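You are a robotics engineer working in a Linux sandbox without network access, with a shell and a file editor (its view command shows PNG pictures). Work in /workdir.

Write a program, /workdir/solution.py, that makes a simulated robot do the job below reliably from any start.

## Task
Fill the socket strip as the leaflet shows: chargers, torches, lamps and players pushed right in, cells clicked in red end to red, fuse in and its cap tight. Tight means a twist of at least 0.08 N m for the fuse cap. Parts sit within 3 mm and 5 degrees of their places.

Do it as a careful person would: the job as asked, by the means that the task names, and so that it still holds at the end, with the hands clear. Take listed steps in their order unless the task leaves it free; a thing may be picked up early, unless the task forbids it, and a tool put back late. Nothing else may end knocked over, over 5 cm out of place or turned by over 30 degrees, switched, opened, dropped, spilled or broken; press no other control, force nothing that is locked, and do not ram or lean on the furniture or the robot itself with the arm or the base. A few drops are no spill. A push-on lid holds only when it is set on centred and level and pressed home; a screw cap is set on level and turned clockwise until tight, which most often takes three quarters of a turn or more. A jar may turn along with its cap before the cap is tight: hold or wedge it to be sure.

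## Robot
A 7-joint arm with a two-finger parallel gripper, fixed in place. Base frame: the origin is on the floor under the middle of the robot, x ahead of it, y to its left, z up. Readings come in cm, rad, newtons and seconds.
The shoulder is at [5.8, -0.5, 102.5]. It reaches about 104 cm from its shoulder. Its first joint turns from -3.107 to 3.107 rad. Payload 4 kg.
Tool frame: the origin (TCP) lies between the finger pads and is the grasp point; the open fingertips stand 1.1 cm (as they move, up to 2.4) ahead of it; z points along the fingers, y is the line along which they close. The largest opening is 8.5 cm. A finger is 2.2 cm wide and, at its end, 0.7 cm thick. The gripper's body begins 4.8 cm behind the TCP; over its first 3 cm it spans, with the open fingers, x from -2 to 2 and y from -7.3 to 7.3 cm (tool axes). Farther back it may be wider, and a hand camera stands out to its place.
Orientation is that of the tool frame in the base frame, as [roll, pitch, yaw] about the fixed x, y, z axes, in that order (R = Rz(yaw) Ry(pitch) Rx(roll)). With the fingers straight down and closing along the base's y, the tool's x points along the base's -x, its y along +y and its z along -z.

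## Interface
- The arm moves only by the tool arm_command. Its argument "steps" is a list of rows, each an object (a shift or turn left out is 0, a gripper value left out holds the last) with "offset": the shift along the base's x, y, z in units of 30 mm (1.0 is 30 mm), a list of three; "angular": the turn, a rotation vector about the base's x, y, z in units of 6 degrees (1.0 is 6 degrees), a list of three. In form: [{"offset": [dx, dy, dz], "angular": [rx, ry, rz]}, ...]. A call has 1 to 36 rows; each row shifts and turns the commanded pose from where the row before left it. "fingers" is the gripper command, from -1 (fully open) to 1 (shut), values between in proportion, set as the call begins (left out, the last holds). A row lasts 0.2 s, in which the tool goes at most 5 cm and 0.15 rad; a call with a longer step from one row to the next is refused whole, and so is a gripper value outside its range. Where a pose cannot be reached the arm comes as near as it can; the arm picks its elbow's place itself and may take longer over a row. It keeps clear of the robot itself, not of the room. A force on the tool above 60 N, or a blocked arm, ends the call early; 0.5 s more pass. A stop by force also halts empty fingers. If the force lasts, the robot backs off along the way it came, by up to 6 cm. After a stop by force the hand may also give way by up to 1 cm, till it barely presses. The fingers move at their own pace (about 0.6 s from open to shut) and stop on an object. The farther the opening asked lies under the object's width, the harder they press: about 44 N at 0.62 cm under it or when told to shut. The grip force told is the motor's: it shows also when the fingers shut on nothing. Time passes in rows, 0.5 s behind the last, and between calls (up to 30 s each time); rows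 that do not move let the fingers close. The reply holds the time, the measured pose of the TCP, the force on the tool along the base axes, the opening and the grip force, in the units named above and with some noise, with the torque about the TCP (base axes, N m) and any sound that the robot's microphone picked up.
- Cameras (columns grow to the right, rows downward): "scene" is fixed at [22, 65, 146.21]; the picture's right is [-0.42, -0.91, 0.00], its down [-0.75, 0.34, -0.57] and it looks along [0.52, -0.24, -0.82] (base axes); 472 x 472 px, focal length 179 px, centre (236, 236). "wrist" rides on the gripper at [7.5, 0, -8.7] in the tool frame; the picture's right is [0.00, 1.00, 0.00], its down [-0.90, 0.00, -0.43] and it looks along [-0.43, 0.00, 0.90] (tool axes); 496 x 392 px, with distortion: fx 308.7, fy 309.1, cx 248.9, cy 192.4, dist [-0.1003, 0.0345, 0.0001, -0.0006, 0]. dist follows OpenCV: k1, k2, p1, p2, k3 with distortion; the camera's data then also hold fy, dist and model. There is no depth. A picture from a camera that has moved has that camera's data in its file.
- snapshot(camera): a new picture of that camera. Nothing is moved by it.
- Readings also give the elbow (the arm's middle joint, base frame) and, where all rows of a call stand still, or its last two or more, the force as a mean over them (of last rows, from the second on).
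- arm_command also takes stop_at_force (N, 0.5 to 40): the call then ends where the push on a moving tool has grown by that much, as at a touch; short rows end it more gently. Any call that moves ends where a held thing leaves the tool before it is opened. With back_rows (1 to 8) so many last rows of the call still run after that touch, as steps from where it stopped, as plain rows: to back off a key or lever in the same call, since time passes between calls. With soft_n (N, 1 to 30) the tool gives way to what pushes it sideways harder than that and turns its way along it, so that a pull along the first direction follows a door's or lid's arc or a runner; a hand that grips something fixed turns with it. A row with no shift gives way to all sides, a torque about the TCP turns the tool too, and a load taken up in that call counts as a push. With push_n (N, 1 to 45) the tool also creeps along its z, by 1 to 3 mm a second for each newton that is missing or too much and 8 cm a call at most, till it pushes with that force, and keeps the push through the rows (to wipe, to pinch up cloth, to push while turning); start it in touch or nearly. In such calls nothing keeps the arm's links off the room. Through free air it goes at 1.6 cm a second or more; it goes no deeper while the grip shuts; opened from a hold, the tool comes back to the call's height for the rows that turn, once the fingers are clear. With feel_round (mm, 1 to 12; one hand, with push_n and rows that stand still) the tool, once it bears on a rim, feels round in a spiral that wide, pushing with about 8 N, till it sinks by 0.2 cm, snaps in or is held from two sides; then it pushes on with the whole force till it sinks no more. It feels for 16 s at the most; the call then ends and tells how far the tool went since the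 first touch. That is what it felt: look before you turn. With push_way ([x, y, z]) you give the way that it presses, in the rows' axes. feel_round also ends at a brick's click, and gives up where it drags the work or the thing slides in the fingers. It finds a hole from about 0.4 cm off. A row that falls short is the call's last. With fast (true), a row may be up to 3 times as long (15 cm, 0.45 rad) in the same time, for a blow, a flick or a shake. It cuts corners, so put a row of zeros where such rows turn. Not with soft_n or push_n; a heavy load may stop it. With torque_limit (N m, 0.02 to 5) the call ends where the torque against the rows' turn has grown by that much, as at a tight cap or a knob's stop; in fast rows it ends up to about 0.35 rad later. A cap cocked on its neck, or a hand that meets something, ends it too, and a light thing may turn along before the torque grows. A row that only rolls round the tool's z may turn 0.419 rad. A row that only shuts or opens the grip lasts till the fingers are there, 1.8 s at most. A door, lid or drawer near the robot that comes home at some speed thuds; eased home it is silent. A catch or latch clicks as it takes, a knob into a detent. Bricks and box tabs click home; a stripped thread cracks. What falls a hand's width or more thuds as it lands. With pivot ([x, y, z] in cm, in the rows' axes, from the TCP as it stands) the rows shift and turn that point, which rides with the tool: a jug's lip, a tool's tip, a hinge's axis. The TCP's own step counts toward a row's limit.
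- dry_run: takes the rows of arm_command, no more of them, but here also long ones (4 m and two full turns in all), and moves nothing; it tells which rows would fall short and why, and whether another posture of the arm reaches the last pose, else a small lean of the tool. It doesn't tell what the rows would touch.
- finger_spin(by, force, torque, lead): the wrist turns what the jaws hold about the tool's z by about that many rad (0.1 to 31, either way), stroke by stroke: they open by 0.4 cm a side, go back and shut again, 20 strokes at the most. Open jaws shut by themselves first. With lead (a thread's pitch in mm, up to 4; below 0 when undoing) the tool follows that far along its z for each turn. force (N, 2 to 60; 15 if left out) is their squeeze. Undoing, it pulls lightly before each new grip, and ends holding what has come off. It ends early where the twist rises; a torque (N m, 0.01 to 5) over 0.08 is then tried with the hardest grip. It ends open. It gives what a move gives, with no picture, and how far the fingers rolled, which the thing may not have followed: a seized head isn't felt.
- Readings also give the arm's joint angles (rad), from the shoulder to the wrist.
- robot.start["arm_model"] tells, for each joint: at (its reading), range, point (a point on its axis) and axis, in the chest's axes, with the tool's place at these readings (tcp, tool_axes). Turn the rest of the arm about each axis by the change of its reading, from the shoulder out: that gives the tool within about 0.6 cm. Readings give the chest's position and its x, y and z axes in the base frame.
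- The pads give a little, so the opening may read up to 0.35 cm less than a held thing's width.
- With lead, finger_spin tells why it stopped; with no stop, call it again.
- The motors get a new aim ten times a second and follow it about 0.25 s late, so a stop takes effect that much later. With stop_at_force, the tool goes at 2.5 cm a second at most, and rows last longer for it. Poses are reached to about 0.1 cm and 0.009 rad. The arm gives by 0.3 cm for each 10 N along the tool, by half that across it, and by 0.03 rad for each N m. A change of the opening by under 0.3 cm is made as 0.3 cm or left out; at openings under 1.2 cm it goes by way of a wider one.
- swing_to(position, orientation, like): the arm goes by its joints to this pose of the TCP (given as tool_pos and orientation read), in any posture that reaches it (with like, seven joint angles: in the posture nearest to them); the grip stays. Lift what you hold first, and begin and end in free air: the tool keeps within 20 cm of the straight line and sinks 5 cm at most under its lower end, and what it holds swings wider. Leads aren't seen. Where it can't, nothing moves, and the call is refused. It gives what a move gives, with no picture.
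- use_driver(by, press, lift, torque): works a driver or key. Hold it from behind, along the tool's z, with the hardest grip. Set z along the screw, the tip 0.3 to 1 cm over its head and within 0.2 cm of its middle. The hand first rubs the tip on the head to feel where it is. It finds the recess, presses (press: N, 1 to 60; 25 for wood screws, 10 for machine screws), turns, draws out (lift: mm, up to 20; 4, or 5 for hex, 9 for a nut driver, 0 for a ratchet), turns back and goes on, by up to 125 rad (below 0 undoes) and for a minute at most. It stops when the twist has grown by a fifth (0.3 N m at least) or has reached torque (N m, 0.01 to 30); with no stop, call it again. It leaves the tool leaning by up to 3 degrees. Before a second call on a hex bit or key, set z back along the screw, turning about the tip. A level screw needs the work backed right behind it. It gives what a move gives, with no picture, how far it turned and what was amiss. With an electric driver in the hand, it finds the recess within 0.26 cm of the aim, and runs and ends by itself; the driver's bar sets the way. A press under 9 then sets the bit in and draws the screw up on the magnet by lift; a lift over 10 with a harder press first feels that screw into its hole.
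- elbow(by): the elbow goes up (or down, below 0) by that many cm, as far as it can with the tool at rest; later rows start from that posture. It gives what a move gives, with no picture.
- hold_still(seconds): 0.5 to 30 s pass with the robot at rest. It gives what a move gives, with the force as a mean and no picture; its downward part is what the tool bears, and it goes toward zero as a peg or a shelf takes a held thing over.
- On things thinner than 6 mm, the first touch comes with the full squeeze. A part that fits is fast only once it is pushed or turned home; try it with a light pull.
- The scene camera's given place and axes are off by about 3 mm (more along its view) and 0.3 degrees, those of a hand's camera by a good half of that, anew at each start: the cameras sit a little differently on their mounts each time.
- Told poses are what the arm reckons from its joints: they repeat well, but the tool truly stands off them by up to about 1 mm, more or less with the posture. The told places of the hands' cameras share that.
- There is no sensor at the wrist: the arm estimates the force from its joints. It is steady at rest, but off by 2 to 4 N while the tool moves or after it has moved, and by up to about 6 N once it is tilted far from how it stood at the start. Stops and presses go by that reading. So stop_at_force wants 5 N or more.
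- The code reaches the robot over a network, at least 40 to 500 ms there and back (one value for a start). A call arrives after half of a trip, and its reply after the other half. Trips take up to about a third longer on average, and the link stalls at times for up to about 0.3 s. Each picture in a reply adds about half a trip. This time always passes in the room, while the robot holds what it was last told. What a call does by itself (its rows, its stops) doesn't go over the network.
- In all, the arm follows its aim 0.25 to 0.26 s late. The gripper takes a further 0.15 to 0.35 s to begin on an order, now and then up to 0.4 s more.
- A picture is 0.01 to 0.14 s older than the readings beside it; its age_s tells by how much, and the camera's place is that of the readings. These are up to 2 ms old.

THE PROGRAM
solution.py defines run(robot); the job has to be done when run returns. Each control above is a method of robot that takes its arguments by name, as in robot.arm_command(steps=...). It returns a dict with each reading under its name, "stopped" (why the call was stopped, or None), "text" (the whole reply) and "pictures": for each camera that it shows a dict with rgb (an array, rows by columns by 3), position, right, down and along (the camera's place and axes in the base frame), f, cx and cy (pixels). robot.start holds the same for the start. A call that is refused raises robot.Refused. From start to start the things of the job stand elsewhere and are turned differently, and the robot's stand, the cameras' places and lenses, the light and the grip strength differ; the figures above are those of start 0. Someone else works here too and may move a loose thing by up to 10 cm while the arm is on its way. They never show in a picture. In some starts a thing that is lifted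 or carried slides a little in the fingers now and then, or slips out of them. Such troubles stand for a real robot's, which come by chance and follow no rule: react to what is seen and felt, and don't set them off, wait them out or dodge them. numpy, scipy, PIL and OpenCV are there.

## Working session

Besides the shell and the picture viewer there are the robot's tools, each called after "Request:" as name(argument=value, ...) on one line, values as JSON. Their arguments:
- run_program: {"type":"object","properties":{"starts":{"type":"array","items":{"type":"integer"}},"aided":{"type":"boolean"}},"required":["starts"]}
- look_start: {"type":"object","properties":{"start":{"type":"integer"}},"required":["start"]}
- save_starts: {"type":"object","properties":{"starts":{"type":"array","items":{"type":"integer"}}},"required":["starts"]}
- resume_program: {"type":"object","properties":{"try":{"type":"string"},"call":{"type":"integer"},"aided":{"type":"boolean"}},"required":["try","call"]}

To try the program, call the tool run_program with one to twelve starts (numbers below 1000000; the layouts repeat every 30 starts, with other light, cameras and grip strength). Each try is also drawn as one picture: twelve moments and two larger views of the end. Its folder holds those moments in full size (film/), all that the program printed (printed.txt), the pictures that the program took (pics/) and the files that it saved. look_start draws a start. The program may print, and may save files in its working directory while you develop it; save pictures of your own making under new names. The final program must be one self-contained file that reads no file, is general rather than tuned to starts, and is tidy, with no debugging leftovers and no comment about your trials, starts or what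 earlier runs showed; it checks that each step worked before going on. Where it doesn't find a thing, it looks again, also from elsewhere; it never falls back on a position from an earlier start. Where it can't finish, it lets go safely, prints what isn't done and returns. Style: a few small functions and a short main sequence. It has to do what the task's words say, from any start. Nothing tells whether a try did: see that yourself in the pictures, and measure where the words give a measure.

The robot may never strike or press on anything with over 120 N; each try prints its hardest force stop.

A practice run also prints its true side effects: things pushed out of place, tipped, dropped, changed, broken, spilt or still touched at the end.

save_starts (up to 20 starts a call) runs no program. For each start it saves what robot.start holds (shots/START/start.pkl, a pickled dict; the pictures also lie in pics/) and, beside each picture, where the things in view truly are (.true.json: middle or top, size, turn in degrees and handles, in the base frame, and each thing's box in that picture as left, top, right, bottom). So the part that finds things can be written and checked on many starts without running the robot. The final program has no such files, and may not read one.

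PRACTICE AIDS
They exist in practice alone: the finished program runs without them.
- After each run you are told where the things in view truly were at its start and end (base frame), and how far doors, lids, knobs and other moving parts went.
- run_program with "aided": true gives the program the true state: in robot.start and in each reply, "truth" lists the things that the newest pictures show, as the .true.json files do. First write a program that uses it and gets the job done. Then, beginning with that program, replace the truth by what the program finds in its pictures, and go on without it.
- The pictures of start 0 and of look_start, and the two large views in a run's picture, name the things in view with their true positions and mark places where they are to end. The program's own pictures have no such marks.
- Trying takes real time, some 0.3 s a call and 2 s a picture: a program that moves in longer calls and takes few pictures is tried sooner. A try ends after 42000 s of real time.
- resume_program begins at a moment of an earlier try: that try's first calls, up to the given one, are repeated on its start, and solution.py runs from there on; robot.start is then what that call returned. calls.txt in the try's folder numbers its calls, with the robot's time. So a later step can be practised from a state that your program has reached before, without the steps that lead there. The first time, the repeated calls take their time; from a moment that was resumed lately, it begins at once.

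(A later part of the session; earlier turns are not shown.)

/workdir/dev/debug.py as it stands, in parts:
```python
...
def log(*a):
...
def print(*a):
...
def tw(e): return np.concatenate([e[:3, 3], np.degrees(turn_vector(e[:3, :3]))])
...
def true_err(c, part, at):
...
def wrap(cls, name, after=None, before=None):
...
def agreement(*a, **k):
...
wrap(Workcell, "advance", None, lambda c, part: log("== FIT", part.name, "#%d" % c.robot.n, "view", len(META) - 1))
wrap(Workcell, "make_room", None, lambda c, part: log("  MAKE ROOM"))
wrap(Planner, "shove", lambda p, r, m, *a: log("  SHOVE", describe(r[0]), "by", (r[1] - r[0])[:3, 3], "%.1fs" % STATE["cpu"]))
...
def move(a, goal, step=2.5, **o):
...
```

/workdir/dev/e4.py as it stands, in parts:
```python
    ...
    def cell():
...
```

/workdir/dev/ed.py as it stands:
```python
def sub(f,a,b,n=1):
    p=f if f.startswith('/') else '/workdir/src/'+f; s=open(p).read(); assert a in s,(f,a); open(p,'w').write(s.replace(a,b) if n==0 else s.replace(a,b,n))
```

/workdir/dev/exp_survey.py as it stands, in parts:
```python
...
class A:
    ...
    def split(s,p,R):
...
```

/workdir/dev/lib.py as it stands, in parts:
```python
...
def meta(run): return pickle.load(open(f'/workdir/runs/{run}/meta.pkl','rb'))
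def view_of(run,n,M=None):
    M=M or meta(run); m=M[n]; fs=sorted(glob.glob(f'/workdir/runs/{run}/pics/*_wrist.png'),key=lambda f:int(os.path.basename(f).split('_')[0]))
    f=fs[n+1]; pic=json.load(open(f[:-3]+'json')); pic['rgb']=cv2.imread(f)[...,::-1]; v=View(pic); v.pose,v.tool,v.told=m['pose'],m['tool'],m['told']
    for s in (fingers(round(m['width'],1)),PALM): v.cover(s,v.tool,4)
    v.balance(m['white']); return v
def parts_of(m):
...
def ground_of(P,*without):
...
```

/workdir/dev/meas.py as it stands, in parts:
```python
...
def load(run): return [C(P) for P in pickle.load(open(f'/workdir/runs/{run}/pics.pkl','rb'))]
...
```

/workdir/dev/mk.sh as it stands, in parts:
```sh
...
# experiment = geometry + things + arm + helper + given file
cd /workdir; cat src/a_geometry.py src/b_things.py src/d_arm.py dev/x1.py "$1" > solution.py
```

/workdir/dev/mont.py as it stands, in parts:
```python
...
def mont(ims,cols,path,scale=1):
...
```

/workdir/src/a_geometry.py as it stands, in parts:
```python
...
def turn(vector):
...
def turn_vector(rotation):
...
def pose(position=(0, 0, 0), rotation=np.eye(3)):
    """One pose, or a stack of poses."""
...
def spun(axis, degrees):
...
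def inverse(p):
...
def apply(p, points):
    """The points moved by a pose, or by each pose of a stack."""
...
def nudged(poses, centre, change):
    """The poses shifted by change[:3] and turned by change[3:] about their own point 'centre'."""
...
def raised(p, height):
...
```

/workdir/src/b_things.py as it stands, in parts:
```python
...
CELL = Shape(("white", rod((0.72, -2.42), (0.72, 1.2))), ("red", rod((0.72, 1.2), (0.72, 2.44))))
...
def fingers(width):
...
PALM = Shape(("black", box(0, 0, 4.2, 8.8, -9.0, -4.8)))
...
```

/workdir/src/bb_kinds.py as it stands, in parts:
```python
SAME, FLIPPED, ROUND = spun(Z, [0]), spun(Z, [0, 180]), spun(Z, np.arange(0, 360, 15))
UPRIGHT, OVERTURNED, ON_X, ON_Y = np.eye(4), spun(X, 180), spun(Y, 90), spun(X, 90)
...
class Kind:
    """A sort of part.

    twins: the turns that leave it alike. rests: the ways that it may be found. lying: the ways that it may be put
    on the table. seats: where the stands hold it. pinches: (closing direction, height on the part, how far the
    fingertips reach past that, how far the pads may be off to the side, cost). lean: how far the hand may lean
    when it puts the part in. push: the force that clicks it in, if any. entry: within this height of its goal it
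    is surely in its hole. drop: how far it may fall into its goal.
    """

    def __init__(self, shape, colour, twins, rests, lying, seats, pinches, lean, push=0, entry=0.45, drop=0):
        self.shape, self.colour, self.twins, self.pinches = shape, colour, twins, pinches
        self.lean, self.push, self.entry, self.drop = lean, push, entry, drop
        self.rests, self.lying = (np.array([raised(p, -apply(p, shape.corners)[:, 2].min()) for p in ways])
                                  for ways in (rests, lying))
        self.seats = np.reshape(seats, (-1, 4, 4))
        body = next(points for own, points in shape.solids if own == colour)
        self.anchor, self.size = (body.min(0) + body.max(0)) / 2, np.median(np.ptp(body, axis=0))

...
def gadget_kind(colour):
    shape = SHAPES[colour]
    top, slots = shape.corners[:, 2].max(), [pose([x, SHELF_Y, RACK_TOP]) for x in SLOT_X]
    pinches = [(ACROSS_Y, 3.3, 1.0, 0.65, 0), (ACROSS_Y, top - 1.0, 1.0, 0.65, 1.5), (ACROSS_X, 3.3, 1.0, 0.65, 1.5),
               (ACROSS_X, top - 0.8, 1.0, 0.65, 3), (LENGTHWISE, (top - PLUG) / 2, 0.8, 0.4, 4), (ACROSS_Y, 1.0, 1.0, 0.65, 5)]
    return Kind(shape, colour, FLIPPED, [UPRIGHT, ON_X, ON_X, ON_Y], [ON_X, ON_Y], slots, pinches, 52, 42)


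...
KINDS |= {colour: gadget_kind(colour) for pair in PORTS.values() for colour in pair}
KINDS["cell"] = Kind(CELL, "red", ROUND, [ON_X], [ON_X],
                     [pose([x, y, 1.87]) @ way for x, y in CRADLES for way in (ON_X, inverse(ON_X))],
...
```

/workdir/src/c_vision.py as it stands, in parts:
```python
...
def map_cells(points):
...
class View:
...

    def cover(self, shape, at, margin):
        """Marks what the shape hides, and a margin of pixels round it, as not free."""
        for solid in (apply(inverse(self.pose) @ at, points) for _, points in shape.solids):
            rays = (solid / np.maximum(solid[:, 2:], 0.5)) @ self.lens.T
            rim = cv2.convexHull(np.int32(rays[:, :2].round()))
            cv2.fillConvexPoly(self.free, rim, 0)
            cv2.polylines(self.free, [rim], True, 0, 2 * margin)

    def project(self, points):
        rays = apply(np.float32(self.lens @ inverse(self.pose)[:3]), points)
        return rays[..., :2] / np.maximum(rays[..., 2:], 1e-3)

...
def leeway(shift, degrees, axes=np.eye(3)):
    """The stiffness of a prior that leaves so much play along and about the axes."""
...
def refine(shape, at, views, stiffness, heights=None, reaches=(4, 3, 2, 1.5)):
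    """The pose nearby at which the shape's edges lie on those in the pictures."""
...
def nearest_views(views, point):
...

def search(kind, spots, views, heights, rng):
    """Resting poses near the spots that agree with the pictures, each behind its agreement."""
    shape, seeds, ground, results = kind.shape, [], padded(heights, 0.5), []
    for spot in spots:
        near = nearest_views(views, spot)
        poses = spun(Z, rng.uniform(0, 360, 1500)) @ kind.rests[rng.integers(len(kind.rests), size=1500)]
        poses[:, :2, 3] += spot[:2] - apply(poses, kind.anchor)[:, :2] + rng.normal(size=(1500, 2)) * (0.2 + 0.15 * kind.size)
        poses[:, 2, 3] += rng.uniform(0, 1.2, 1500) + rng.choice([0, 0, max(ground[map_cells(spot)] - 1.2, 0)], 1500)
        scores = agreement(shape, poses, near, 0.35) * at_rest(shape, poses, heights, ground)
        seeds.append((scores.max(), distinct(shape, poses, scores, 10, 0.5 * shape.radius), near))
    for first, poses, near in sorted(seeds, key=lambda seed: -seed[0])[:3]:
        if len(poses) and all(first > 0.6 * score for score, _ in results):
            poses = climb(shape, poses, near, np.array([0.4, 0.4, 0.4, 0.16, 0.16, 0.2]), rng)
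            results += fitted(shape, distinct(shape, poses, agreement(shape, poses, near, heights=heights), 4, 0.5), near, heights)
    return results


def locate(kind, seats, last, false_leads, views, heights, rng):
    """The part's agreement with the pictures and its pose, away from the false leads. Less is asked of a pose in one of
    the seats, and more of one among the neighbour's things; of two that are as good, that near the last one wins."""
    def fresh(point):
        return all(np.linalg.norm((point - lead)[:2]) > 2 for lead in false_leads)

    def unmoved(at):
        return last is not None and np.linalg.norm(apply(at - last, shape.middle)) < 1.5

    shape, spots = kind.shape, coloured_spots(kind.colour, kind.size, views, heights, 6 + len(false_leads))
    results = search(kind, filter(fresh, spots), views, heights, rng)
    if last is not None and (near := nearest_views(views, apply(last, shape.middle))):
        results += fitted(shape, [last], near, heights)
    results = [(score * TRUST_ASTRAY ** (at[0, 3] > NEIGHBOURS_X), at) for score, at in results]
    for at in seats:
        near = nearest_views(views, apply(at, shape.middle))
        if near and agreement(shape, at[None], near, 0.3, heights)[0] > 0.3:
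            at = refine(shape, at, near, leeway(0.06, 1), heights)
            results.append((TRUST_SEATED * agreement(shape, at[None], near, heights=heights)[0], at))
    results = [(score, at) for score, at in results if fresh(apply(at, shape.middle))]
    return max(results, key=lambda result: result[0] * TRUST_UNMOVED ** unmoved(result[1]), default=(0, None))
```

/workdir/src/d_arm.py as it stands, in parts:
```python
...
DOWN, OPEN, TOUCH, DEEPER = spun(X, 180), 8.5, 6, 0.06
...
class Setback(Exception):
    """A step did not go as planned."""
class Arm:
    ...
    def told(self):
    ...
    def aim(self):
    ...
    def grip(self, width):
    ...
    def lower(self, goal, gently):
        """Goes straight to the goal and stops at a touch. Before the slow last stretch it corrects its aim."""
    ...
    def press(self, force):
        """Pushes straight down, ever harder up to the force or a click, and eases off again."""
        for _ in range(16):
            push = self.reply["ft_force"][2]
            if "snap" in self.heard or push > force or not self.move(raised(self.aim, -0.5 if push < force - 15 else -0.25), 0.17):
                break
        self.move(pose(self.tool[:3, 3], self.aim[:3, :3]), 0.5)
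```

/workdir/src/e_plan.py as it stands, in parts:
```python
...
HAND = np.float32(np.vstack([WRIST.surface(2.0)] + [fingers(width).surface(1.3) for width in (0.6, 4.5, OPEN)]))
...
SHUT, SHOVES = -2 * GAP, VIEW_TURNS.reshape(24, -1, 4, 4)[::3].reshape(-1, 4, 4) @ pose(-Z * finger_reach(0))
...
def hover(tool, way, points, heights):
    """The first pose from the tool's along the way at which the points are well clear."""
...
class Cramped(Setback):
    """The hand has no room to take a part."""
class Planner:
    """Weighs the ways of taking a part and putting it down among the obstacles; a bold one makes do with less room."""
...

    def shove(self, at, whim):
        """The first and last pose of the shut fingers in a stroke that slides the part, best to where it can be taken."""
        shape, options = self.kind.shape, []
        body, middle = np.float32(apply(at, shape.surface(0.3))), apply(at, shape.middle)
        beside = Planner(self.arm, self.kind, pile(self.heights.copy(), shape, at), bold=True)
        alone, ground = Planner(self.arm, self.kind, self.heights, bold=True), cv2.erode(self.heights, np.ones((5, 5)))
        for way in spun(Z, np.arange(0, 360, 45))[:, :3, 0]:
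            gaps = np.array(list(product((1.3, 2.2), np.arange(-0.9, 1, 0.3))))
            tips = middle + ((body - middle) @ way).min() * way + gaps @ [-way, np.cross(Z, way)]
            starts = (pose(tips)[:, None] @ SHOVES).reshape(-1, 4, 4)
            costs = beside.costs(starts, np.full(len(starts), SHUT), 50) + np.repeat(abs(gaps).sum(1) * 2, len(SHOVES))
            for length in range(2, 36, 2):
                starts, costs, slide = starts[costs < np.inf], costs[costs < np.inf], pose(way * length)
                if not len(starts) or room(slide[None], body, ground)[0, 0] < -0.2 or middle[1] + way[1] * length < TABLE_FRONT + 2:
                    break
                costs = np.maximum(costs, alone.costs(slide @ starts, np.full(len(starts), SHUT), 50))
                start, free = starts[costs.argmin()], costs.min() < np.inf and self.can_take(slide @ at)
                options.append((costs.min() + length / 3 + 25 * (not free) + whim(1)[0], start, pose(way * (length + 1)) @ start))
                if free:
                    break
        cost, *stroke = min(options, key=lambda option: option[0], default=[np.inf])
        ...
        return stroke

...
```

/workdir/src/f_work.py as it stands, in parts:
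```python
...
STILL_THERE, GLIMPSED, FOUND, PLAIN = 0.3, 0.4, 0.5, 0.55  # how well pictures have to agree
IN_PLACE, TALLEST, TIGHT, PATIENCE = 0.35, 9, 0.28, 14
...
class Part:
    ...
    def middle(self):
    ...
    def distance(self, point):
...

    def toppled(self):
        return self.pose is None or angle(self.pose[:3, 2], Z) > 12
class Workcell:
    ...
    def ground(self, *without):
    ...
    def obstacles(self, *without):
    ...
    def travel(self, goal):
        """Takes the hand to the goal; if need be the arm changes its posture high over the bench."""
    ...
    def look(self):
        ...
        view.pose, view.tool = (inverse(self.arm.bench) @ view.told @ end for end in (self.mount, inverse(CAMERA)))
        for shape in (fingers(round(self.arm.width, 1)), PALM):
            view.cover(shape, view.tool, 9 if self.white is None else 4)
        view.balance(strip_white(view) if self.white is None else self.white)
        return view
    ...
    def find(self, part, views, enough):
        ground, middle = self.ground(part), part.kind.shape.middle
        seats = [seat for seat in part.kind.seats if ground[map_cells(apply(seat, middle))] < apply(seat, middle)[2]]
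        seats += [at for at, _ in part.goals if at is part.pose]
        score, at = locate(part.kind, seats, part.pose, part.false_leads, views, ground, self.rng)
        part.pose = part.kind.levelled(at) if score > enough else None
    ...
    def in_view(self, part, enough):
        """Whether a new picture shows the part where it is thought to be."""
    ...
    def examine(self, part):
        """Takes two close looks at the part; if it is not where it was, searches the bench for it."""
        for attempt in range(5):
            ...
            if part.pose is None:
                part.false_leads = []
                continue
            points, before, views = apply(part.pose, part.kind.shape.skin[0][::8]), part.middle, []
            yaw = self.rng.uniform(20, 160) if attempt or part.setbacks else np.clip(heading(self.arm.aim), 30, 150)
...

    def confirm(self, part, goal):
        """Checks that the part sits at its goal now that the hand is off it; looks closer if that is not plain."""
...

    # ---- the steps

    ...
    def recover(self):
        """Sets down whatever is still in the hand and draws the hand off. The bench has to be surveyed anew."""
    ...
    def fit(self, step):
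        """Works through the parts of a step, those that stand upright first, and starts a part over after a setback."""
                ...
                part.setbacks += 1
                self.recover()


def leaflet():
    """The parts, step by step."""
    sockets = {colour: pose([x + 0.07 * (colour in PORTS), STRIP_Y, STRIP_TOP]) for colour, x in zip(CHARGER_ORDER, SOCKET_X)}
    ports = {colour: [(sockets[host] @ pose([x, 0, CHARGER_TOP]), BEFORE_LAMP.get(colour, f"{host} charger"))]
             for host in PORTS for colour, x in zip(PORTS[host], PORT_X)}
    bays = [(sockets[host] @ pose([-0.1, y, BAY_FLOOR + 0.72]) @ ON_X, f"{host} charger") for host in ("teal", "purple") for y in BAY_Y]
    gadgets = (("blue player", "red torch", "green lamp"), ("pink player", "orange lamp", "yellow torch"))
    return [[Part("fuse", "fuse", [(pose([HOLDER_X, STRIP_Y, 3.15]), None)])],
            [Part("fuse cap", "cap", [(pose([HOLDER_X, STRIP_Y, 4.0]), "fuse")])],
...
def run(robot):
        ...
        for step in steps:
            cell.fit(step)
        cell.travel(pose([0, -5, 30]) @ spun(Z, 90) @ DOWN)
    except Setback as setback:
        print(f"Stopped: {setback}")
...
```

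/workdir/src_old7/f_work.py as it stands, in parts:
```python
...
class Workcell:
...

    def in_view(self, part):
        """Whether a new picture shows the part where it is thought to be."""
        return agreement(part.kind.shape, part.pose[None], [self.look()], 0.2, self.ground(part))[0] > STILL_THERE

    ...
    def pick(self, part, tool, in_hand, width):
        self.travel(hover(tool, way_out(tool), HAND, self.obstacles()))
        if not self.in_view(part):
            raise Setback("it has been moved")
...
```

```bash
cd /workdir; cat > dev/t9.py <<'E'
exec(open('/workdir/dev/lib.py').read())
def measured(shape,goal,views,ground):
    starts=nudged(goal,goal[:3,3],np.array([[0]*6,[0,0,.4,0,0,0],[0,0,0,.08,0,0],[0,0,0,-.08,0,0],[0,0,0,0,.08,0],[0,0,0,0,-.08,0]]))
    P=np.array([refine(shape,s,views,leeway(.3,8),ground) for s in starts]); S=agreement(shape,P,views,heights=ground)
    return P,S
for run,ns,name in [('027_start0',[133,134],'yellow torch'),('027_start7',[170,171],'red torch'),('028_start4',[0,1],'cell 4'),('028_start4',[2,3],'cell 4')]:
    M=meta(run); V=[view_of(run,n,M) for n in ns]; P=parts_of(M[ns[0]]); p=P[name]; g=ground_of(P,name)
    goal=min((a for a,_ in p.goals),key=lambda a:abs(a-p.pose).sum())
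    Q,S=measured(p.kind.shape,goal,V,g); print(run,name,'goal score',agreement(p.kind.shape,goal[None],V,heights=g))
    for q,s in zip(Q,S): print('  %.2f'%s,apply(q-goal,p.kind.shape.middle),np.degrees(turn_vector(q[:3,:3]@goal[:3,:3].T)))
E
python dev/t9.py; sed -n 1,80p src/a_geometry.py
```

```text
027_start0 yellow torch goal score [0.36]
  0.42 [0.01 0.14 0.16] [-1.66 -0.13 -0.12]
  0.38 [-0.02  0.13  0.34] [-0.47  0.    2.24]
  0.47 [ 0.02  0.18 -0.14] [-3.59 -0.68 -5.43]
  0.34 [ 0.11 -0.23  0.62] [-2.09 -1.15 -0.65]
  0.39 [-0.3   0.03  0.42] [-2.85  3.55 -4.09]
  0.43 [0.36 0.05 0.  ] [-3.48 -3.4  -6.38]
027_start7 red torch goal score [0.67]
  0.66 [-0.03  0.04  0.06] [-0.36 -0.08  1.64]
  0.66 [-0.03  0.04  0.07] [-0.42 -0.07  2.11]
  0.52 [ 0.09  0.19 -0.94] [ 3.04 -0.87 -6.52]
  0.47 [-0.02 -0.21  0.62] [-3.06  1.76  4.72]
  0.50 [-0.27 -0.02 -1.33] [-0.62  4.4  -1.11]
  0.44 [0.23 0.08 1.19] [ 0.14 -3.52  5.98]
028_start4 cell 4 goal score [0.4]
  0.41 [ 0.11 -0.03 -0.18] [-1.76 -0.07  2.72]
  0.40 [ 0.03 -0.01  0.45] [ 0.45 -2.45  2.46]
  0.33 [ 0.06 -0.8  -0.78] [ 4.63  8.75 -3.31]
  0.26 [0.01 0.92 0.59] [-1.6  -1.95 -0.54]
  0.30 [0.96 0.01 0.52] [ 0.1  -0.42  1.84]
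  0.28 [-0.8  -0.03 -0.66] [-0.08 -4.92 -1.73]
"""Fill a socket strip as its leaflet shows. Lengths are in cm; poses are 4x4 matrices."""
from contextlib import suppress
from functools import cached_property, lru_cache
from itertools import product

import cv2
import numpy as np
from scipy.ndimage import maximum_filter1d
from scipy.optimize import linprog
from scipy.spatial import ConvexHull, KDTree
from scipy.spatial.transform import Rotation

# ---------------------------------------------------------------- geometry

X, Y, Z = np.eye(3)
DEG = np.pi / 180


def unit(v):
    return v / np.maximum(np.linalg.norm(v, axis=-1, keepdims=True), 1e-9)


def turn(vector):
    return Rotation.from_rotvec(vector).as_matrix()


def turn_vector(rotation):
    return Rotation.from_matrix(rotation).as_rotvec()


def pose(position=(0, 0, 0), rotation=np.eye(3)):
    """One pose, or a stack of poses."""
    position, rotation = np.asarray(position, float), np.asarray(rotation)
    out = np.zeros(np.broadcast_shapes(position.shape[:-1], rotation.shape[:-2]) + (4, 4))
    out[..., :3, :3], out[..., :3, 3], out[..., 3, 3] = rotation, position, 1
    return out


def spun(axis, degrees):
    return pose(rotation=turn(np.multiply.outer(np.asarray(degrees) * DEG, axis)))


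def inverse(p):
    return np.linalg.inv(p)


def apply(p, points):
    """The points moved by a pose, or by each pose of a stack."""
    points = np.asarray(points)
    return points @ np.swapaxes(p[..., :3, :3], -1, -2) + (p[..., :3, 3] if points.ndim == 1 else p[..., None, :3, 3])


def nudged(poses, centre, change):
    """The poses shifted by change[:3] and turned by change[3:] about their own point 'centre'."""
    rotation = turn(change[..., 3:].reshape(-1, 3)).reshape(change.shape[:-1] + (3, 3)) @ poses[..., :3, :3]
    return pose(poses[..., :3, 3] + (poses[..., :3, :3] - rotation) @ centre + change[..., :3], rotation)


def swing_angle(a, b):
    """The angle in degrees between the orientations of poses."""
    return np.degrees(np.arccos(np.clip(((a[..., :3, :3] * b[..., :3, :3]).sum((-1, -2)) - 1) / 2, -1, 1)))


def raised(p, height):
    return pose(Z * height) @ p


def angle(a, b):
    return np.degrees(np.arccos(np.clip(unit(a) @ unit(b), -1, 1)))


def sphere(count):
    z = 1 - (2 * np.arange(count) + 1) / count
    around = np.arange(count) * np.pi * (3 - 5 ** 0.5)
    return np.column_stack([np.sqrt(1 - z * z) * np.cos(around), np.sqrt(1 - z * z) * np.sin(around), z])


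def spread(weights, count):
    """Indices drawn evenly in proportion to the weights, and where in its share each draw fell."""
    ends = np.cumsum(weights)Traceback (most recent call last):
  File "/workdir/dev/t9.py", line 7, in <module>
    M=meta(run); V=[view_of(run,n,M) for n in ns]; P=parts_of(M[ns[0]]); p=P[name]; g=ground_of(P,name)
                    ~~~~~~~^^^^^^^^^
  File "<string>", line 55, in view_of
IndexError: list index out of range
```

```bash
cd /workdir && ls runs/028_start4/pics | head -20; sed -i 's/f=fs\[n+1\]/f=fs[n+len(fs)-len(M)]/' dev/lib.py; cat > dev/t9.py <<'E'
exec(open('/workdir/dev/lib.py').read())
H=np.array([pose([0,0,z])@spun(X,a)@spun(Y,b) for z,a,b in product((0,.2,.4,.7),range(-6,7,1),range(-6,7,1))]); K=np.array(list(product((0,.2,.4,.7),range(-6,7,1),range(-6,7,1))))
for run,ns,name in [('027_start0',[133,134],'yellow torch'),('027_start7',[170,171],'red torch'),('028_start4',[0,1],'cell 4'),('028_start4',[2,3],'cell 4')]:
    M=meta(run); V=[view_of(run,n,M) for n in ns]; P=parts_of(M[ns[0]]); p=P[name]; g=ground_of(P,name)
    goal=min((a for a,_ in p.goals),key=lambda a:abs(a-p.pose).sum()); o=pose(goal[:3,3])
    Q=o@H@inverse(o)@goal
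    for step in (.08,.13):
        S=agreement(p.kind.shape,Q,V,step,heights=g); i=np.argsort(-S)[:4]; print(run,name,step,'goal %.2f'%S[84],[(*K[j].tolist(),round(float(S[j]),2)) for j in i])
E
python dev/t9.py
```

```text
500_wrist.json
500_wrist.png
502_wrist.json
502_wrist.png
513_wrist.json
513_wrist.png
515_wrist.json
515_wrist.png
027_start0 yellow torch 0.08 goal 0.32 [(0.0, -4.0, 0.0, 0.45), (0.2, -4.0, 0.0, 0.45), (0.0, -4.0, 1.0, 0.44), (0.2, -5.0, 1.0, 0.44)]
027_start0 yellow torch 0.13 goal 0.36 [(0.2, -4.0, 0.0, 0.48), (0.0, -4.0, 0.0, 0.47), (0.0, -4.0, 1.0, 0.47), (0.2, -4.0, 1.0, 0.47)]
027_start7 red torch 0.08 goal 0.64 [(0.0, 0.0, 0.0, 0.64), (0.2, -1.0, -1.0, 0.63), (0.0, -1.0, 0.0, 0.63), (0.2, 0.0, 0.0, 0.63)]
027_start7 red torch 0.13 goal 0.67 [(0.0, 0.0, 0.0, 0.67), (0.2, -1.0, 0.0, 0.66), (0.0, -1.0, 0.0, 0.66), (0.0, 0.0, -1.0, 0.66)]
028_start4 cell 4 0.08 goal 0.49 [(0.4, 4.0, 6.0, 0.6), (0.4, 5.0, 6.0, 0.6), (0.4, 3.0, 6.0, 0.6), (0.4, 6.0, 6.0, 0.6)]
028_start4 cell 4 0.13 goal 0.56 [(0.4, -5.0, 6.0, 0.66), (0.4, -6.0, 6.0, 0.66), (0.4, -4.0, 6.0, 0.66), (0.2, -4.0, 6.0, 0.66)]
028_start4 cell 4 0.08 goal 0.70 [(0.0, 0.0, 0.0, 0.7), (0.0, -6.0, 0.0, 0.7), (0.0, -1.0, -1.0, 0.7), (0.0, 1.0, -2.0, 0.7)]
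028_start4 cell 4 0.13 goal 0.71 [(0.0, -1.0, 1.0, 0.71), (0.0, -2.0, 1.0, 0.71), (0.0, -1.0, -2.0, 0.71), (0.0, 0.0, -2.0, 0.71)]
```

```bash
cd /workdir && python - <<'E'
import sys; sys.path.insert(0,'dev')
from ed import sub
sub('a_geometry.py','from contextlib import suppress\n','from contextlib import suppress\nfrom copy import copy\n')
sub('c_vision.py','''    def project(self, points):''','''    def without(self, shape, poses):
        """A copy in which the shape is covered at each of the poses."""
        view = copy(self)
        view.free = self.free.copy()
        for at in poses:
            view.cover(shape, at, 1)
        return view

    def project(self, points):''')
sub('c_vision.py','''def search(kind, spots, views, heights, rng):''','''def scattered(kind, spot, level, rng, count=2400):
    """Random poses round the spot, on the table or at the level; in a third of them the part leans on something."""
    leans = turn(rng.normal(size=(count, 3)) * [0.45, 0.45, 0] * (rng.random((count, 1)) < 1 / 3))
    poses = spun(Z, rng.uniform(0, 360, count)) @ pose(rotation=leans) @ kind.rests[rng.integers(len(kind.rests), size=count)]
    poses[:, :2, 3] += spot[:2] - apply(poses, kind.anchor)[:, :2] + rng.normal(size=(count, 2)) * (0.2 + 0.15 * kind.size)
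    poses[:, 2, 3] += rng.uniform(0, 1.2, count) + rng.choice([0, 0, level], count) - apply(poses, kind.shape.corners)[..., 2].min(1)
    return poses


def search(kind, spots, views, heights, rng):''')
sub('c_vision.py','''        near = nearest_views(views, spot)
        poses = spun(Z, rng.uniform(0, 360, 1500)) @ kind.rests[rng.integers(len(kind.rests), size=1500)]
        poses[:, :2, 3] += spot[:2] - apply(poses, kind.anchor)[:, :2] + rng.normal(size=(1500, 2)) * (0.2 + 0.15 * kind.size)
        poses[:, 2, 3] += rng.uniform(0, 1.2, 1500) + rng.choice([0, 0, max(ground[map_cells(spot)] - 1.2, 0)], 1500)
''','''        near, poses = nearest_views(views, spot), scattered(kind, spot, max(ground[map_cells(spot)] - 1.2, 0), rng)
''')
sub('bb_kinds.py','Kind(CELL, "red", ROUND, [ON_X], [ON_X],','Kind(CELL, "red", ROUND, [ON_X] * 4 + [UPRIGHT, OVERTURNED], [ON_X],')
open('src/c_vision.py','a').write('''

def seating(shape, goal, views, heights):
    """The pose of a part at its goal: the goal itself, unless the pictures plainly show it standing high or askew."""
    lifts, about_x, about_y = np.array(list(product((0, 0.35, 0.7), range(-6, 7, 2), range(-6, 7, 2)))).T
    poses = pose(goal[:3, 3] + np.outer(lifts, Z)) @ spun(X, about_x) @ spun(Y, about_y) @ pose(rotation=goal[:3, :3])
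    scores, amiss = agreement(shape, poses, views, heights=heights), (lifts > 0) | (np.hypot(about_x, about_y) > 3)
    return poses[scores.argmax()] if scores.max() > 1.04 * scores[~amiss].max() else goal
''')
sub('d_arm.py','''        """Pushes straight down, ever harder up to the force or a click, and eases off again."""
        for _ in range(16):''','''        """Pushes straight down, ever harder up to the force or a click. The arm bends under the push, so it eases off
        toward where it began."""
        start = self.tool
        for _ in range(16):''')
sub('d_arm.py','self.move(pose(self.tool[:3, 3], self.aim[:3, :3]), 0.5)','self.move(pose([*start[:2, 3], self.tool[2, 3]], self.aim[:3, :3]), 0.5)')
sub('f_work.py','''        ground, middle = self.ground(part), part.kind.shape.middle
''','''        ground, middle = self.ground(part), part.kind.shape.middle
        alike = [other.pose for other in self.parts if other.kind is part.kind and other is not part and other.pose is not None]
        views = [view.without(part.kind.shape, alike) for view in views]
''')
sub('f_work.py','''        """Takes two close looks at the part; if it is not where it was, searches the bench for it."""''','''        """Takes two close looks at the part and gives them; if it is not where it was, searches the bench for it."""''')
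sub('f_work.py','''                part.false_leads = []
                return
''','''                part.false_leads = []
                return views
''')
s=open('src/f_work.py').read(); i=s.index('    def confirm('); j=s.index('    # ---- the steps')
s=s[:i]+'''    def press_home(self, part, goal):
        """Presses with the shut fingers on a part that stands high or askew, and draws its top to where it belongs."""
        top = np.append(part.middle[:2], self.ground()[map_cells(part.middle)])
        tool = Planner(self.arm, part.kind, self.obstacles(part), bold=True).fingertips(top)
        self.travel(hover(tool, Z, HAND, self.obstacles()))
        self.arm.grip(0)
        self.arm.lower(raised(tool, -0.8), 1.8)
        self.arm.heard = ""
        if part.pose[2, 3] > goal[2, 3]:
            self.arm.press(part.kind.push)
        self.arm.move(raised(self.arm.aim, -0.7), 0.2)
        self.arm.move(pose(apply(goal @ inverse(part.pose), top) * [1, 1, 0] - top * [1, 1, 0]) @ self.arm.aim, 0.2)
        self.arm.move(hover(self.arm.aim, Z, HAND, self.obstacles()), 0.5)
        self.arm.grip(OPEN)

    def confirm(self, part, goal):
        """Checks from close by that the part sits at its goal now that the hand is off it, and helps it if need be."""
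        part.pose, part.done = goal, False
        for _ in range(3):
            views = self.examine(part)
            if part.distance(apply(goal, part.kind.shape.middle)) > (NEARLY_IN if part.kind.push else IN_PLACE):
                raise Setback("it does not sit in its place")
            part.pose = seating(part.kind.shape, goal, views, self.ground(part)) if part.kind.push else goal
            if part.pose is goal:
                break
            self.press_home(part, goal)
            part.pose = goal
        part.done = True

'''+s[j:]
open('src/f_work.py','w').write(s)
sub('e_plan.py','''    def shove(self, at, whim):''','''    def fingertips(self, point):
        """The best pose in which the shut fingers touch the point from above."""
        tools = pose(point) @ SHOVES
        costs = self.costs(tools, np.full(len(tools), SHUT), 25)
        if costs.min() == np.inf:
            raise Cramped("there is no way to press on it")
        return tools[costs.argmin()]

    def shove(self, at, whim):''')
E
grep -n "PLAIN\|IN_PLACE\|in_view" src/*.py dev/debug.py | cut -c1-140
```

```text
src/f_work.py:5:STILL_THERE, GLIMPSED, FOUND, PLAIN = 0.3, 0.4, 0.5, 0.55  # how well pictures have to agree
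src/f_work.py:6:IN_PLACE, TALLEST, TIGHT, PATIENCE = 0.35, 9, 0.28, 14
src/f_work.py:133:    def in_view(self, part, enough):
src/f_work.py:160:        if not self.in_view(part, STILL_THERE):
src/f_work.py:301:            if part.distance(apply(goal, part.kind.shape.middle)) > (NEARLY_IN if part.kind.push else IN_PLACE):
dev/debug.py:61:wrap(Workcell, "in_view", lambda c, r, m, part, e: log("  in_view %.2f" % STATE["agree"][0], part.name, true_err(c, part, pa
```

```bash
cd /workdir && python - <<'E'
import sys; sys.path.insert(0,'dev')
from ed import sub
s=open('src/c_vision.py').read(); i=s.index('def seating(')
s=s[:i]+'''def seating(kind, goal, views, heights):
    """The pose of a part at its goal: the goal itself, unless the pictures plainly show it standing high or askew."""
    tilts = range(-kind.play, kind.play + 1, 2)
    lifts, about_x, about_y = np.array(list(product((0, 0.12, 0.35, 0.7), tilts, tilts))).T
    poses = pose(goal[:3, 3] + np.outer(lifts, Z)) @ spun(X, about_x) @ spun(Y, about_y) @ pose(rotation=goal[:3, :3])
    scores, amiss = agreement(kind.shape, poses, views, heights=heights), (lifts > 0.3) | (np.hypot(about_x, about_y) > 3)
    return poses[scores.argmax()] if scores.max() > 1.03 * scores[~amiss].max() else goal
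'''
open('src/c_vision.py','w').write(s)
sub('bb_kinds.py','''drop: how far it may fall into its goal.
''','''drop: how far it may fall into its goal. play: by how many degrees it can rock there.
''')
sub('bb_kinds.py','entry=0.45, drop=0):','entry=0.45, drop=0, play=0):')
sub('bb_kinds.py','self.lean, self.push, self.entry, self.drop = lean, push, entry, drop','self.lean, self.push, self.entry, self.drop, self.play = lean, push, entry, drop, play')
sub('bb_kinds.py','slots, pinches, 52, 42)','slots, pinches, 52, 42, play=6)')
sub('f_work.py','STILL_THERE, GLIMPSED, FOUND, PLAIN = 0.3, 0.4, 0.5, 0.55','STILL_THERE, GLIMPSED, FOUND = 0.3, 0.4, 0.5')
sub('f_work.py','IN_PLACE, TALLEST, TIGHT, PATIENCE = 0.35, 9','NEARLY_IN, TALLEST, TIGHT, PATIENCE = 0.9, 9')
sub('f_work.py','(NEARLY_IN if part.kind.push else IN_PLACE)','NEARLY_IN')
sub('f_work.py','part.pose = seating(part.kind.shape, goal, views, self.ground(part)) if part.kind.push else goal','part.pose = seating(part.kind, goal, views, self.ground(part))')
sub('f_work.py','        part.pose, part.done = goal, False\n','        part.pose = goal\n')
sub('f_work.py','seats += [at for at, _ in part.goals if at is part.pose]','seats += [seating(part.kind, part.pose, views, ground)] if part.at_goal() else []')
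sub('f_work.py','''    def toppled(self):''','''    def at_goal(self):
        return any(self.pose is at for at, _ in self.goals)

    def toppled(self):''')
sub('f_work.py','''    def in_view(self, part, enough):
        """Whether a new picture shows the part where it is thought to be."""
        return agreement(part.kind.shape, part.pose[None], [self.look()], 0.2, self.ground(part))[0] > enough''','''    def in_view(self, part):
        """Whether a new picture shows the part where it is thought to be."""
        return agreement(part.kind.shape, part.pose[None], [self.look()], 0.2, self.ground(part))[0] > STILL_THERE''')
sub('f_work.py','self.in_view(part, STILL_THERE)','self.in_view(part)')
sub('f_work.py','''        if part.pose[2, 3] > goal[2, 3]:''','''        if part.pose[2, 3] > goal[2, 3] + 0.3:''')
sub('f_work.py','''        self.examine(part)
        goals = self.goals(part)
''','''        if part.at_goal():
            return self.confirm(part, part.pose)
        self.examine(part)
        goals = self.goals(part)
''')
sub('f_work.py','''                self.recover()


def leaflet''','''                self.recover()

    def go_over(self):
        """Checks the parts that can rock once more, as the work beside them may have nudged them."""
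        parts = [part for part in self.parts if part.done and part.kind.play]
        for part in parts:
            part.done, part.moves = False, 0
        self.fit(parts)


def leaflet''')
sub('f_work.py','''            cell.fit(step)
''','''            cell.fit(step)
        cell.go_over()
''')
sub('/workdir/dev/debug.py','lambda c, r, m, part, e: log("  in_view','lambda c, r, m, part: log("  in_view')
sub('/workdir/dev/debug.py','wrap(Workcell, "make_room"','''wrap(Workcell, "press_home", None, lambda c, part, goal: log("  PRESS HOME", part.name, tw(inverse(pose(goal[:3, 3])) @ part.pose @ inverse(pose(rotation=goal[:3, :3])))))
wrap(Workcell, "confirm", lambda c, r, m, part, goal: log("  confirmed", part.name, true_err(c, part, goal)))
wrap(Workcell, "make_room"''')
E
cat > dev/t9.py <<'E'
exec(open('/workdir/dev/lib.py').read())
for run,ns,name in [('027_start0',[133,134],'yellow torch'),('027_start7',[170,171],'red torch'),('028_start4',[0,1],'cell 4'),('028_start4',[2,3],'cell 4')]:
    M=meta(run); V=[view_of(run,n,M) for n in ns]; P=parts_of(M[ns[0]]); p=P[name]; g=ground_of(P,name)
    goal=min((a for a,_ in p.goals),key=lambda a:abs(a-p.pose).sum()); o=pose(goal[:3,3])
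    s=seating(p.kind,goal,V,g); print(name,s is goal,tw(inverse(o)@s@inverse(goal)@o),agreement(p.kind.shape,np.array([raised(goal,z) for z in (0,.12,.35,.7)]),V,heights=g))
class C(Workcell):
    def __init__(s,P): s.parts=list(P.values()); s.held=None; s.rng=np.random.default_rng(0)
for run,ns,name,en in [('027_start1',range(81,89),'cell 4',GLIMPSED),('027_start4',[88,89],'cell 4',FOUND),('027_start7',[89,90],'cell 4',FOUND),('027_start7',[111,112],'cell 4',FOUND)]:
    M=meta(run); V=[view_of(run,n,M) for n in ns]; P=parts_of(M[ns[0]]); c=C(P); p=P[name]
    for k in range(3):
        P[name].pose=parts_of(M[ns[0]])[name].pose; t=time.time(); c.find(p,V,en); print(run,p.middle if p.pose is not None else None,p.pose[:3,2] if p.pose is not None else None,'%.1fs'%(time.time()-t))
E
python dev/t9.py; cat dev/vset.py
```

```text
yellow torch False [ 0.    0.    0.12 -4.    0.    0.  ] [0.36 0.35 0.35 0.33]
red torch True [0. 0. 0. 0. 0. 0.] [0.67 0.67 0.64 0.56]
cell 4 False [0.   0.   0.35 0.   0.   0.  ] [0.56 0.58 0.62 0.58]
cell 4 True [0. 0. 0. 0. 0. 0.] [0.71 0.68 0.58 0.53]
027_start1 [-3.57  5.84 10.35] [ 0.12  0.12 -0.99] 0.9s
027_start1 [-4.03  5.82 10.54] [-0.02  0.12 -0.99] 0.8s
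027_start1 [-4.12  5.83 10.53] [-0.    0.12 -0.99] 0.8s
027_start4 [ 10.38 -10.69   1.86] [-1.   -0.04 -0.  ] 0.6s
027_start4 [ 10.38 -10.7    1.86] [-1.   -0.03  0.01] 0.5s
027_start4 [ 10.38 -10.7    1.86] [-1.   -0.03  0.01] 0.6s
027_start7 [16.37 -6.34  1.86] [1.   0.06 0.01] 0.5s
027_start7 [16.37 -6.34  1.86] [1.   0.06 0.01] 0.5s
027_start7 [16.37 -6.34  1.85] [1.   0.06 0.01] 0.5s
027_start7 [16.37 -6.26  1.85] [0.98 0.18 0.01] 0.5s
027_start7 [16.37 -6.26  1.86] [0.98 0.18 0.01] 0.5s
027_start7 [16.37 -6.26  1.86] [0.98 0.18 0.01] 0.5s
# offline vision test on the finds of earlier debug runs.  vset.py close|survey NAMEREGEX [runs]
exec(open('/workdir/dev/lib.py').read())
import re
from multiprocessing import Pool
def tr(m,name,mid=None):
    key="rechargeable" if name.startswith("cell") else "fuse cap" if name=="fuse cap" else name.split()[0]
    T=[t for t in m['truth'] or [] if (t['name']=='fuse' if name=='fuse' else t['name'].startswith(key))]
    if not T: return None
    t=min(T,key=lambda t:0 if mid is None else np.linalg.norm(apply(inverse(m['bench']),t['centre'])-mid))
    c=apply(inverse(m['bench']),t['centre']); return c,t['tilt'],t['yaw']
def cases(run):
    out=[]; survey=False; last=None
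    for l in open(f'/workdir/runs/{run}/log.txt'):
        g=re.search(r'  find (.*?) (\d\.\d\d) .*views \[(\d+), (\d+)\]',l)
        if '== SURVEY' in l: survey=True; last=None
        if g:
            b=int(g[4])
            if survey and last is not None and b!=last: survey=False
            last=b; out.append((run,g[1],list(range(b-7,b+1)) if survey else [b-1,b]))
        elif '== FIT' in l: survey=False
    return out
MS={}
@lru_cache(maxsize=20)
def V(run,n): return view_of(run,n,MS[run])
def setup(case):
    run,name,ns=case; M=MS.setdefault(run,None) or MS.__setitem__(run,meta(run)) or MS[run]
    P=parts_of(M[min(ns[-1]+1,len(M)-1)]); old=parts_of(M[ns[-1]])[name]; g=ground_of(P,name); return M[ns[-1]],P[name],old,g,[V(run,n) for n in ns]
def one(case):
    m,part,old,ground,views=setup(case); k=part.kind; mid=k.shape.middle
    likely=[s for s in k.seats if ground[map_cells(apply(s,mid))]<apply(s,mid)[2]]
    t0=time.process_time(); score,at=locate(k,likely,old.pose,[],views,ground,np.random.default_rng(0)); dt=time.process_time()-t0
    t=tr(m,case[1],None if at is None else apply(at,mid))
    if t is None: return None
    if at is None: return case,0,np.full(3,99.),0,t,dt,at
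    e=apply(at,mid)-t[0]
    return case,score,e,angle(at[:3,2],Z),t,dt,at
def select(mode,pat,runs):
    C=[c for r in runs for c in cases(r) if re.search(pat,c[1]) and (len(c[2])==2)==(mode=='close')]; out=[]; seen={}
    for c in C:
        MS.setdefault(c[0],None) or MS.__setitem__(c[0],meta(c[0])); t=tr(MS[c[0]][c[2][-1]],c[1])
        key=(c[0],c[1],None if t is None else tuple(t[0].round())); seen[key]=seen.get(key,0)+1
        if seen[key]<=2: out.append(c)
    return out
RUNS=['019_start2','019_start3','019_start6','019_start8']
if __name__=='__main__':
    mode,pat=sys.argv[1:3]; C=select(mode,pat,sys.argv[3:] or RUNS); lim=(.22,4) if mode=='close' else (.6,15)
    with Pool(2) as p: R=[r for r in p.map(one,C,chunksize=8) if r]
    pickle.dump(R,open('/tmp/vset.pkl','wb')); bad=0
    for c,s,e,tilt,t,dt,at in R:
        if abs(e).max()>lim[0] or (abs(tilt-t[1])>lim[1] and 'cell' not in c[1] and not(c[1]=='fuse' and tilt>170)) or s<.42:
            bad+=1; print(c[0][4:],c[1],c[2][-1],'%.2f'%s,'err',e,'tilt %.0f/%d'%(tilt,t[1]),'at',t[0].round(1))
    E=np.array([r[2] for r in R]); print(len(R),'cases',bad,'listed; median abs err',np.median(abs(E),0),'score %.2f'%np.median([r[1] for r in R]),'cpu %.1f'%np.mean([r[5] for r in R]))
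```

```bash
cd /workdir && python - <<'E'
import sys; sys.path.insert(0,'dev')
from ed import sub
sub('c_vision.py','''    def cover(self, shape, at, margin):
        """Marks what the shape hides, and a margin of pixels round it, as not free."""
        for solid in (apply(inverse(self.pose) @ at, points) for _, points in shape.solids):
''','''    def without(self, solids, margin):
        """A copy in which what the solids hide, and a margin of pixels round it, is not free."""
        view = copy(self)
        view.free = self.free.copy()
        for solid in (apply(inverse(self.pose), points) for points in solids):
''')
sub('c_vision.py','''            cv2.fillConvexPoly(self.free, rim, 0)
            cv2.polylines(self.free, [rim], True, 0, 2 * margin)
''','''            cv2.fillConvexPoly(view.free, rim, 0)
            cv2.polylines(view.free, [rim], True, 0, 2 * margin)
        return view
''')
s=open('src/c_vision.py').read(); i=s.index('    def without(self, shape, poses)'); j=s.index('    def project(')
open('src/c_vision.py','w').write(s[:i]+s[j:])
sub('f_work.py','''        for shape in (fingers(round(self.arm.width, 1)), PALM):
            view.cover(shape, view.tool, 9 if self.white is None else 4)
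''','''        hand = [apply(view.tool, points) for _, points in (*fingers(round(self.arm.width, 1)).solids, *PALM.solids)]
        view = view.without(hand, 9 if self.white is None else 4)
''')
sub('f_work.py','''        alike = [other.pose for other in self.parts if other.kind is part.kind and other is not part and other.pose is not None]
        views = [view.without(part.kind.shape, alike) for view in views]
''','''        alike = [apply(other.pose, points) for other in self.parts for colour, points in other.kind.shape.solids
                 if other is not part and other.pose is not None and (other.kind is part.kind or other.done and colour == part.kind.colour)]
        views = [view.without(alike, 1) for view in views]
''')
sub('/workdir/dev/lib.py','''    for s in (fingers(round(m['width'],1)),PALM): v.cover(s,v.tool,4)
''','''    v=v.without([apply(v.tool,q) for s in (fingers(round(m['width'],1)),PALM) for _,q in s.solids],4)
''')
E
grep -n "cover(" src/*.py; cat > dev/t10.py <<'E'
exec(open('/workdir/dev/lib.py').read())
class C(Workcell):
    def __init__(s,P): s.parts=list(P.values()); s.held=None; s.rng=np.random.default_rng(0)
_s=search
def search(kind,spots,*a):
    spots=list(spots); print('spots',np.array(spots).round(1).tolist()); r=_s(kind,spots,*a)
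    for s,at in sorted(r,key=lambda r:-r[0])[:4]: print('   %.2f'%s,apply(at,kind.shape.middle),at[:3,2])
    return r
run,ns,name=sys.argv[1],eval(sys.argv[2]),sys.argv[3]
M=meta(run); V=[view_of(run,n,M) for n in ns]; P=parts_of(M[ns[0]]); c=C(P); p=P[name]
for k in range(2):
    P[name].pose=parts_of(M[ns[0]])[name].pose; c.find(p,V,GLIMPSED); print(p.middle if p.pose is not None else None)
E
python dev/t10.py 027_start1 "range(81,89)" "cell 4"
```

```text
src/f_work.py:383:    def recover(self):
src/f_work.py:402:                self.recover()
spots [[18.200000762939453, 8.0, 7.900000095367432], [-3.5, -8.100000381469727, 7.900000095367432], [9.800000190734863, -4.599999904632568, 2.0], [-14.699999809265137, -9.5, 2.0], [-13.300000190734863, -7.400000095367432, 7.900000095367432], [-9.100000381469727, -7.400000095367432, 10.300000190734863]]
   0.70 [ 9.49 -3.15  2.93] [ 0.05 -0.44 -0.9 ]
   0.70 [ 9.5  -3.15  2.93] [ 0.05 -0.44 -0.9 ]
   0.70 [ 9.49 -3.15  2.93] [ 0.05 -0.44 -0.9 ]
   0.69 [ 9.49 -3.15  2.93] [ 0.05 -0.44 -0.9 ]
[ 9.49 -3.15  2.93]
spots [[18.200000762939453, 8.0, 7.900000095367432], [-3.5, -8.100000381469727, 7.900000095367432], [9.800000190734863, -4.599999904632568, 2.0], [-14.699999809265137, -9.5, 2.0], [-13.300000190734863, -7.400000095367432, 7.900000095367432], [-9.100000381469727, -7.400000095367432, 10.300000190734863]]
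   0.71 [ 9.49 -3.26  2.62] [ 0.02 -0.54 -0.84]
   0.71 [ 9.5  -3.15  2.93] [ 0.05 -0.44 -0.9 ]
   0.70 [ 9.49 -3.15  2.96] [ 0.05 -0.44 -0.9 ]
   0.70 [ 9.49 -3.15  2.94] [ 0.05 -0.44 -0.9 ]
[ 9.49 -3.26  2.62]
```

```bash
cd /workdir && sed -i 's/heights, 6 + len(false_leads))/heights, 10 + len(false_leads))/' src/c_vision.py && cat > dev/t11.py <<'E'
exec(open('/workdir/dev/lib.py').read())
ims=[]; s=5
for run in sys.argv[1:]:
    M=meta(run); m=M[10]; B=inverse(m['bench'])
    for n in (1,2):
        M[n]['white']=m['white']; v=view_of(run,n,M); v.pose=B@v.told@m['mount']
        xs,ys=np.meshgrid(np.arange(-48,48,1/s),np.arange(45,-5,-1/s))
        im=np.uint8(cv2.remap(v.rgb,np.float32(v.project(np.stack([xs,ys,0*xs],-1))),None,cv2.INTER_LINEAR).clip(0,255))
        for y in (16.5,30): cv2.line(im,(0,int((45-y)*s)),(30,int((45-y)*s)),(0,255,0))
        if n==1: ims.append(im)
    t=[t for mm in M for t in mm['truth'] or [] if t['name']=='leaflet'][0]; print(run,apply(B,t['centre']),t['yaw']-np.degrees(np.arctan2(m['bench'][1,0],m['bench'][0,0])),t['tilt'],t['size'])
mont(ims,3,'pics/a.png')
E
python dev/t11.py 027_start0 027_start1 027_start3 027_start4 027_start5 027_start7 023_start2 023_start6 023_start8
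```

```text
Traceback (most recent call last):
  File "/workdir/dev/t11.py", line 11, in <module>
    t=[t for mm in M for t in mm['truth'] or [] if t['name']=='leaflet'][0]; print(run,apply(B,t['centre']),t['yaw']-np.degrees(np.arctan2(m['bench'][1,0],m['bench'][0,0])),t['tilt'],t['size'])
      ~~~~~~~~~~~~~~~~~~~~~~~~~~~~~~~~~~~~~~~~~~~~~~~~~~~~~~~~~~~~~~~~~~^^^
IndexError: list index out of range
```

View /workdir/pics/a.png

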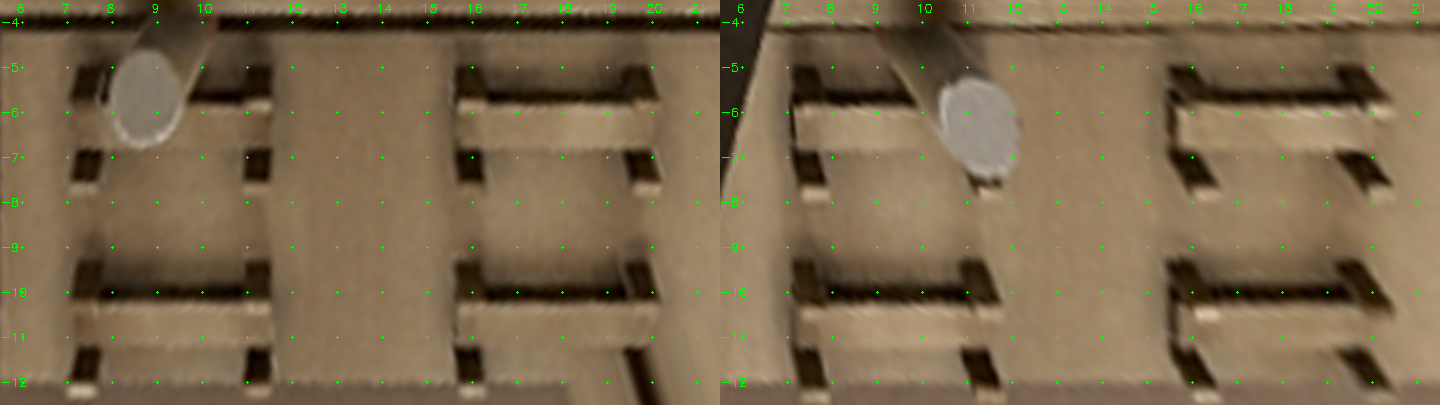

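```bash
cd /workdir && python - <<'E'
s=open('dev/t11.py').read()
s=s.replace("""    t=[t for mm in M for t in mm['truth'] or [] if t['name']=='leaflet'][0];""","""    t=[t for t in json.load(open('/workdir/shots/%s/pics/000_scene.true.json'%run.split('start')[1]))['things'] if t['name']=='leaflet']
    if t: t=t[0];""")
open('dev/t11.py','w').write(s)
E
python dev/t11.py 027_start0 027_start1 027_start3 027_start4 027_start5 027_start7 023_start2 023_start6 023_start8
```

```text
(no output)
```

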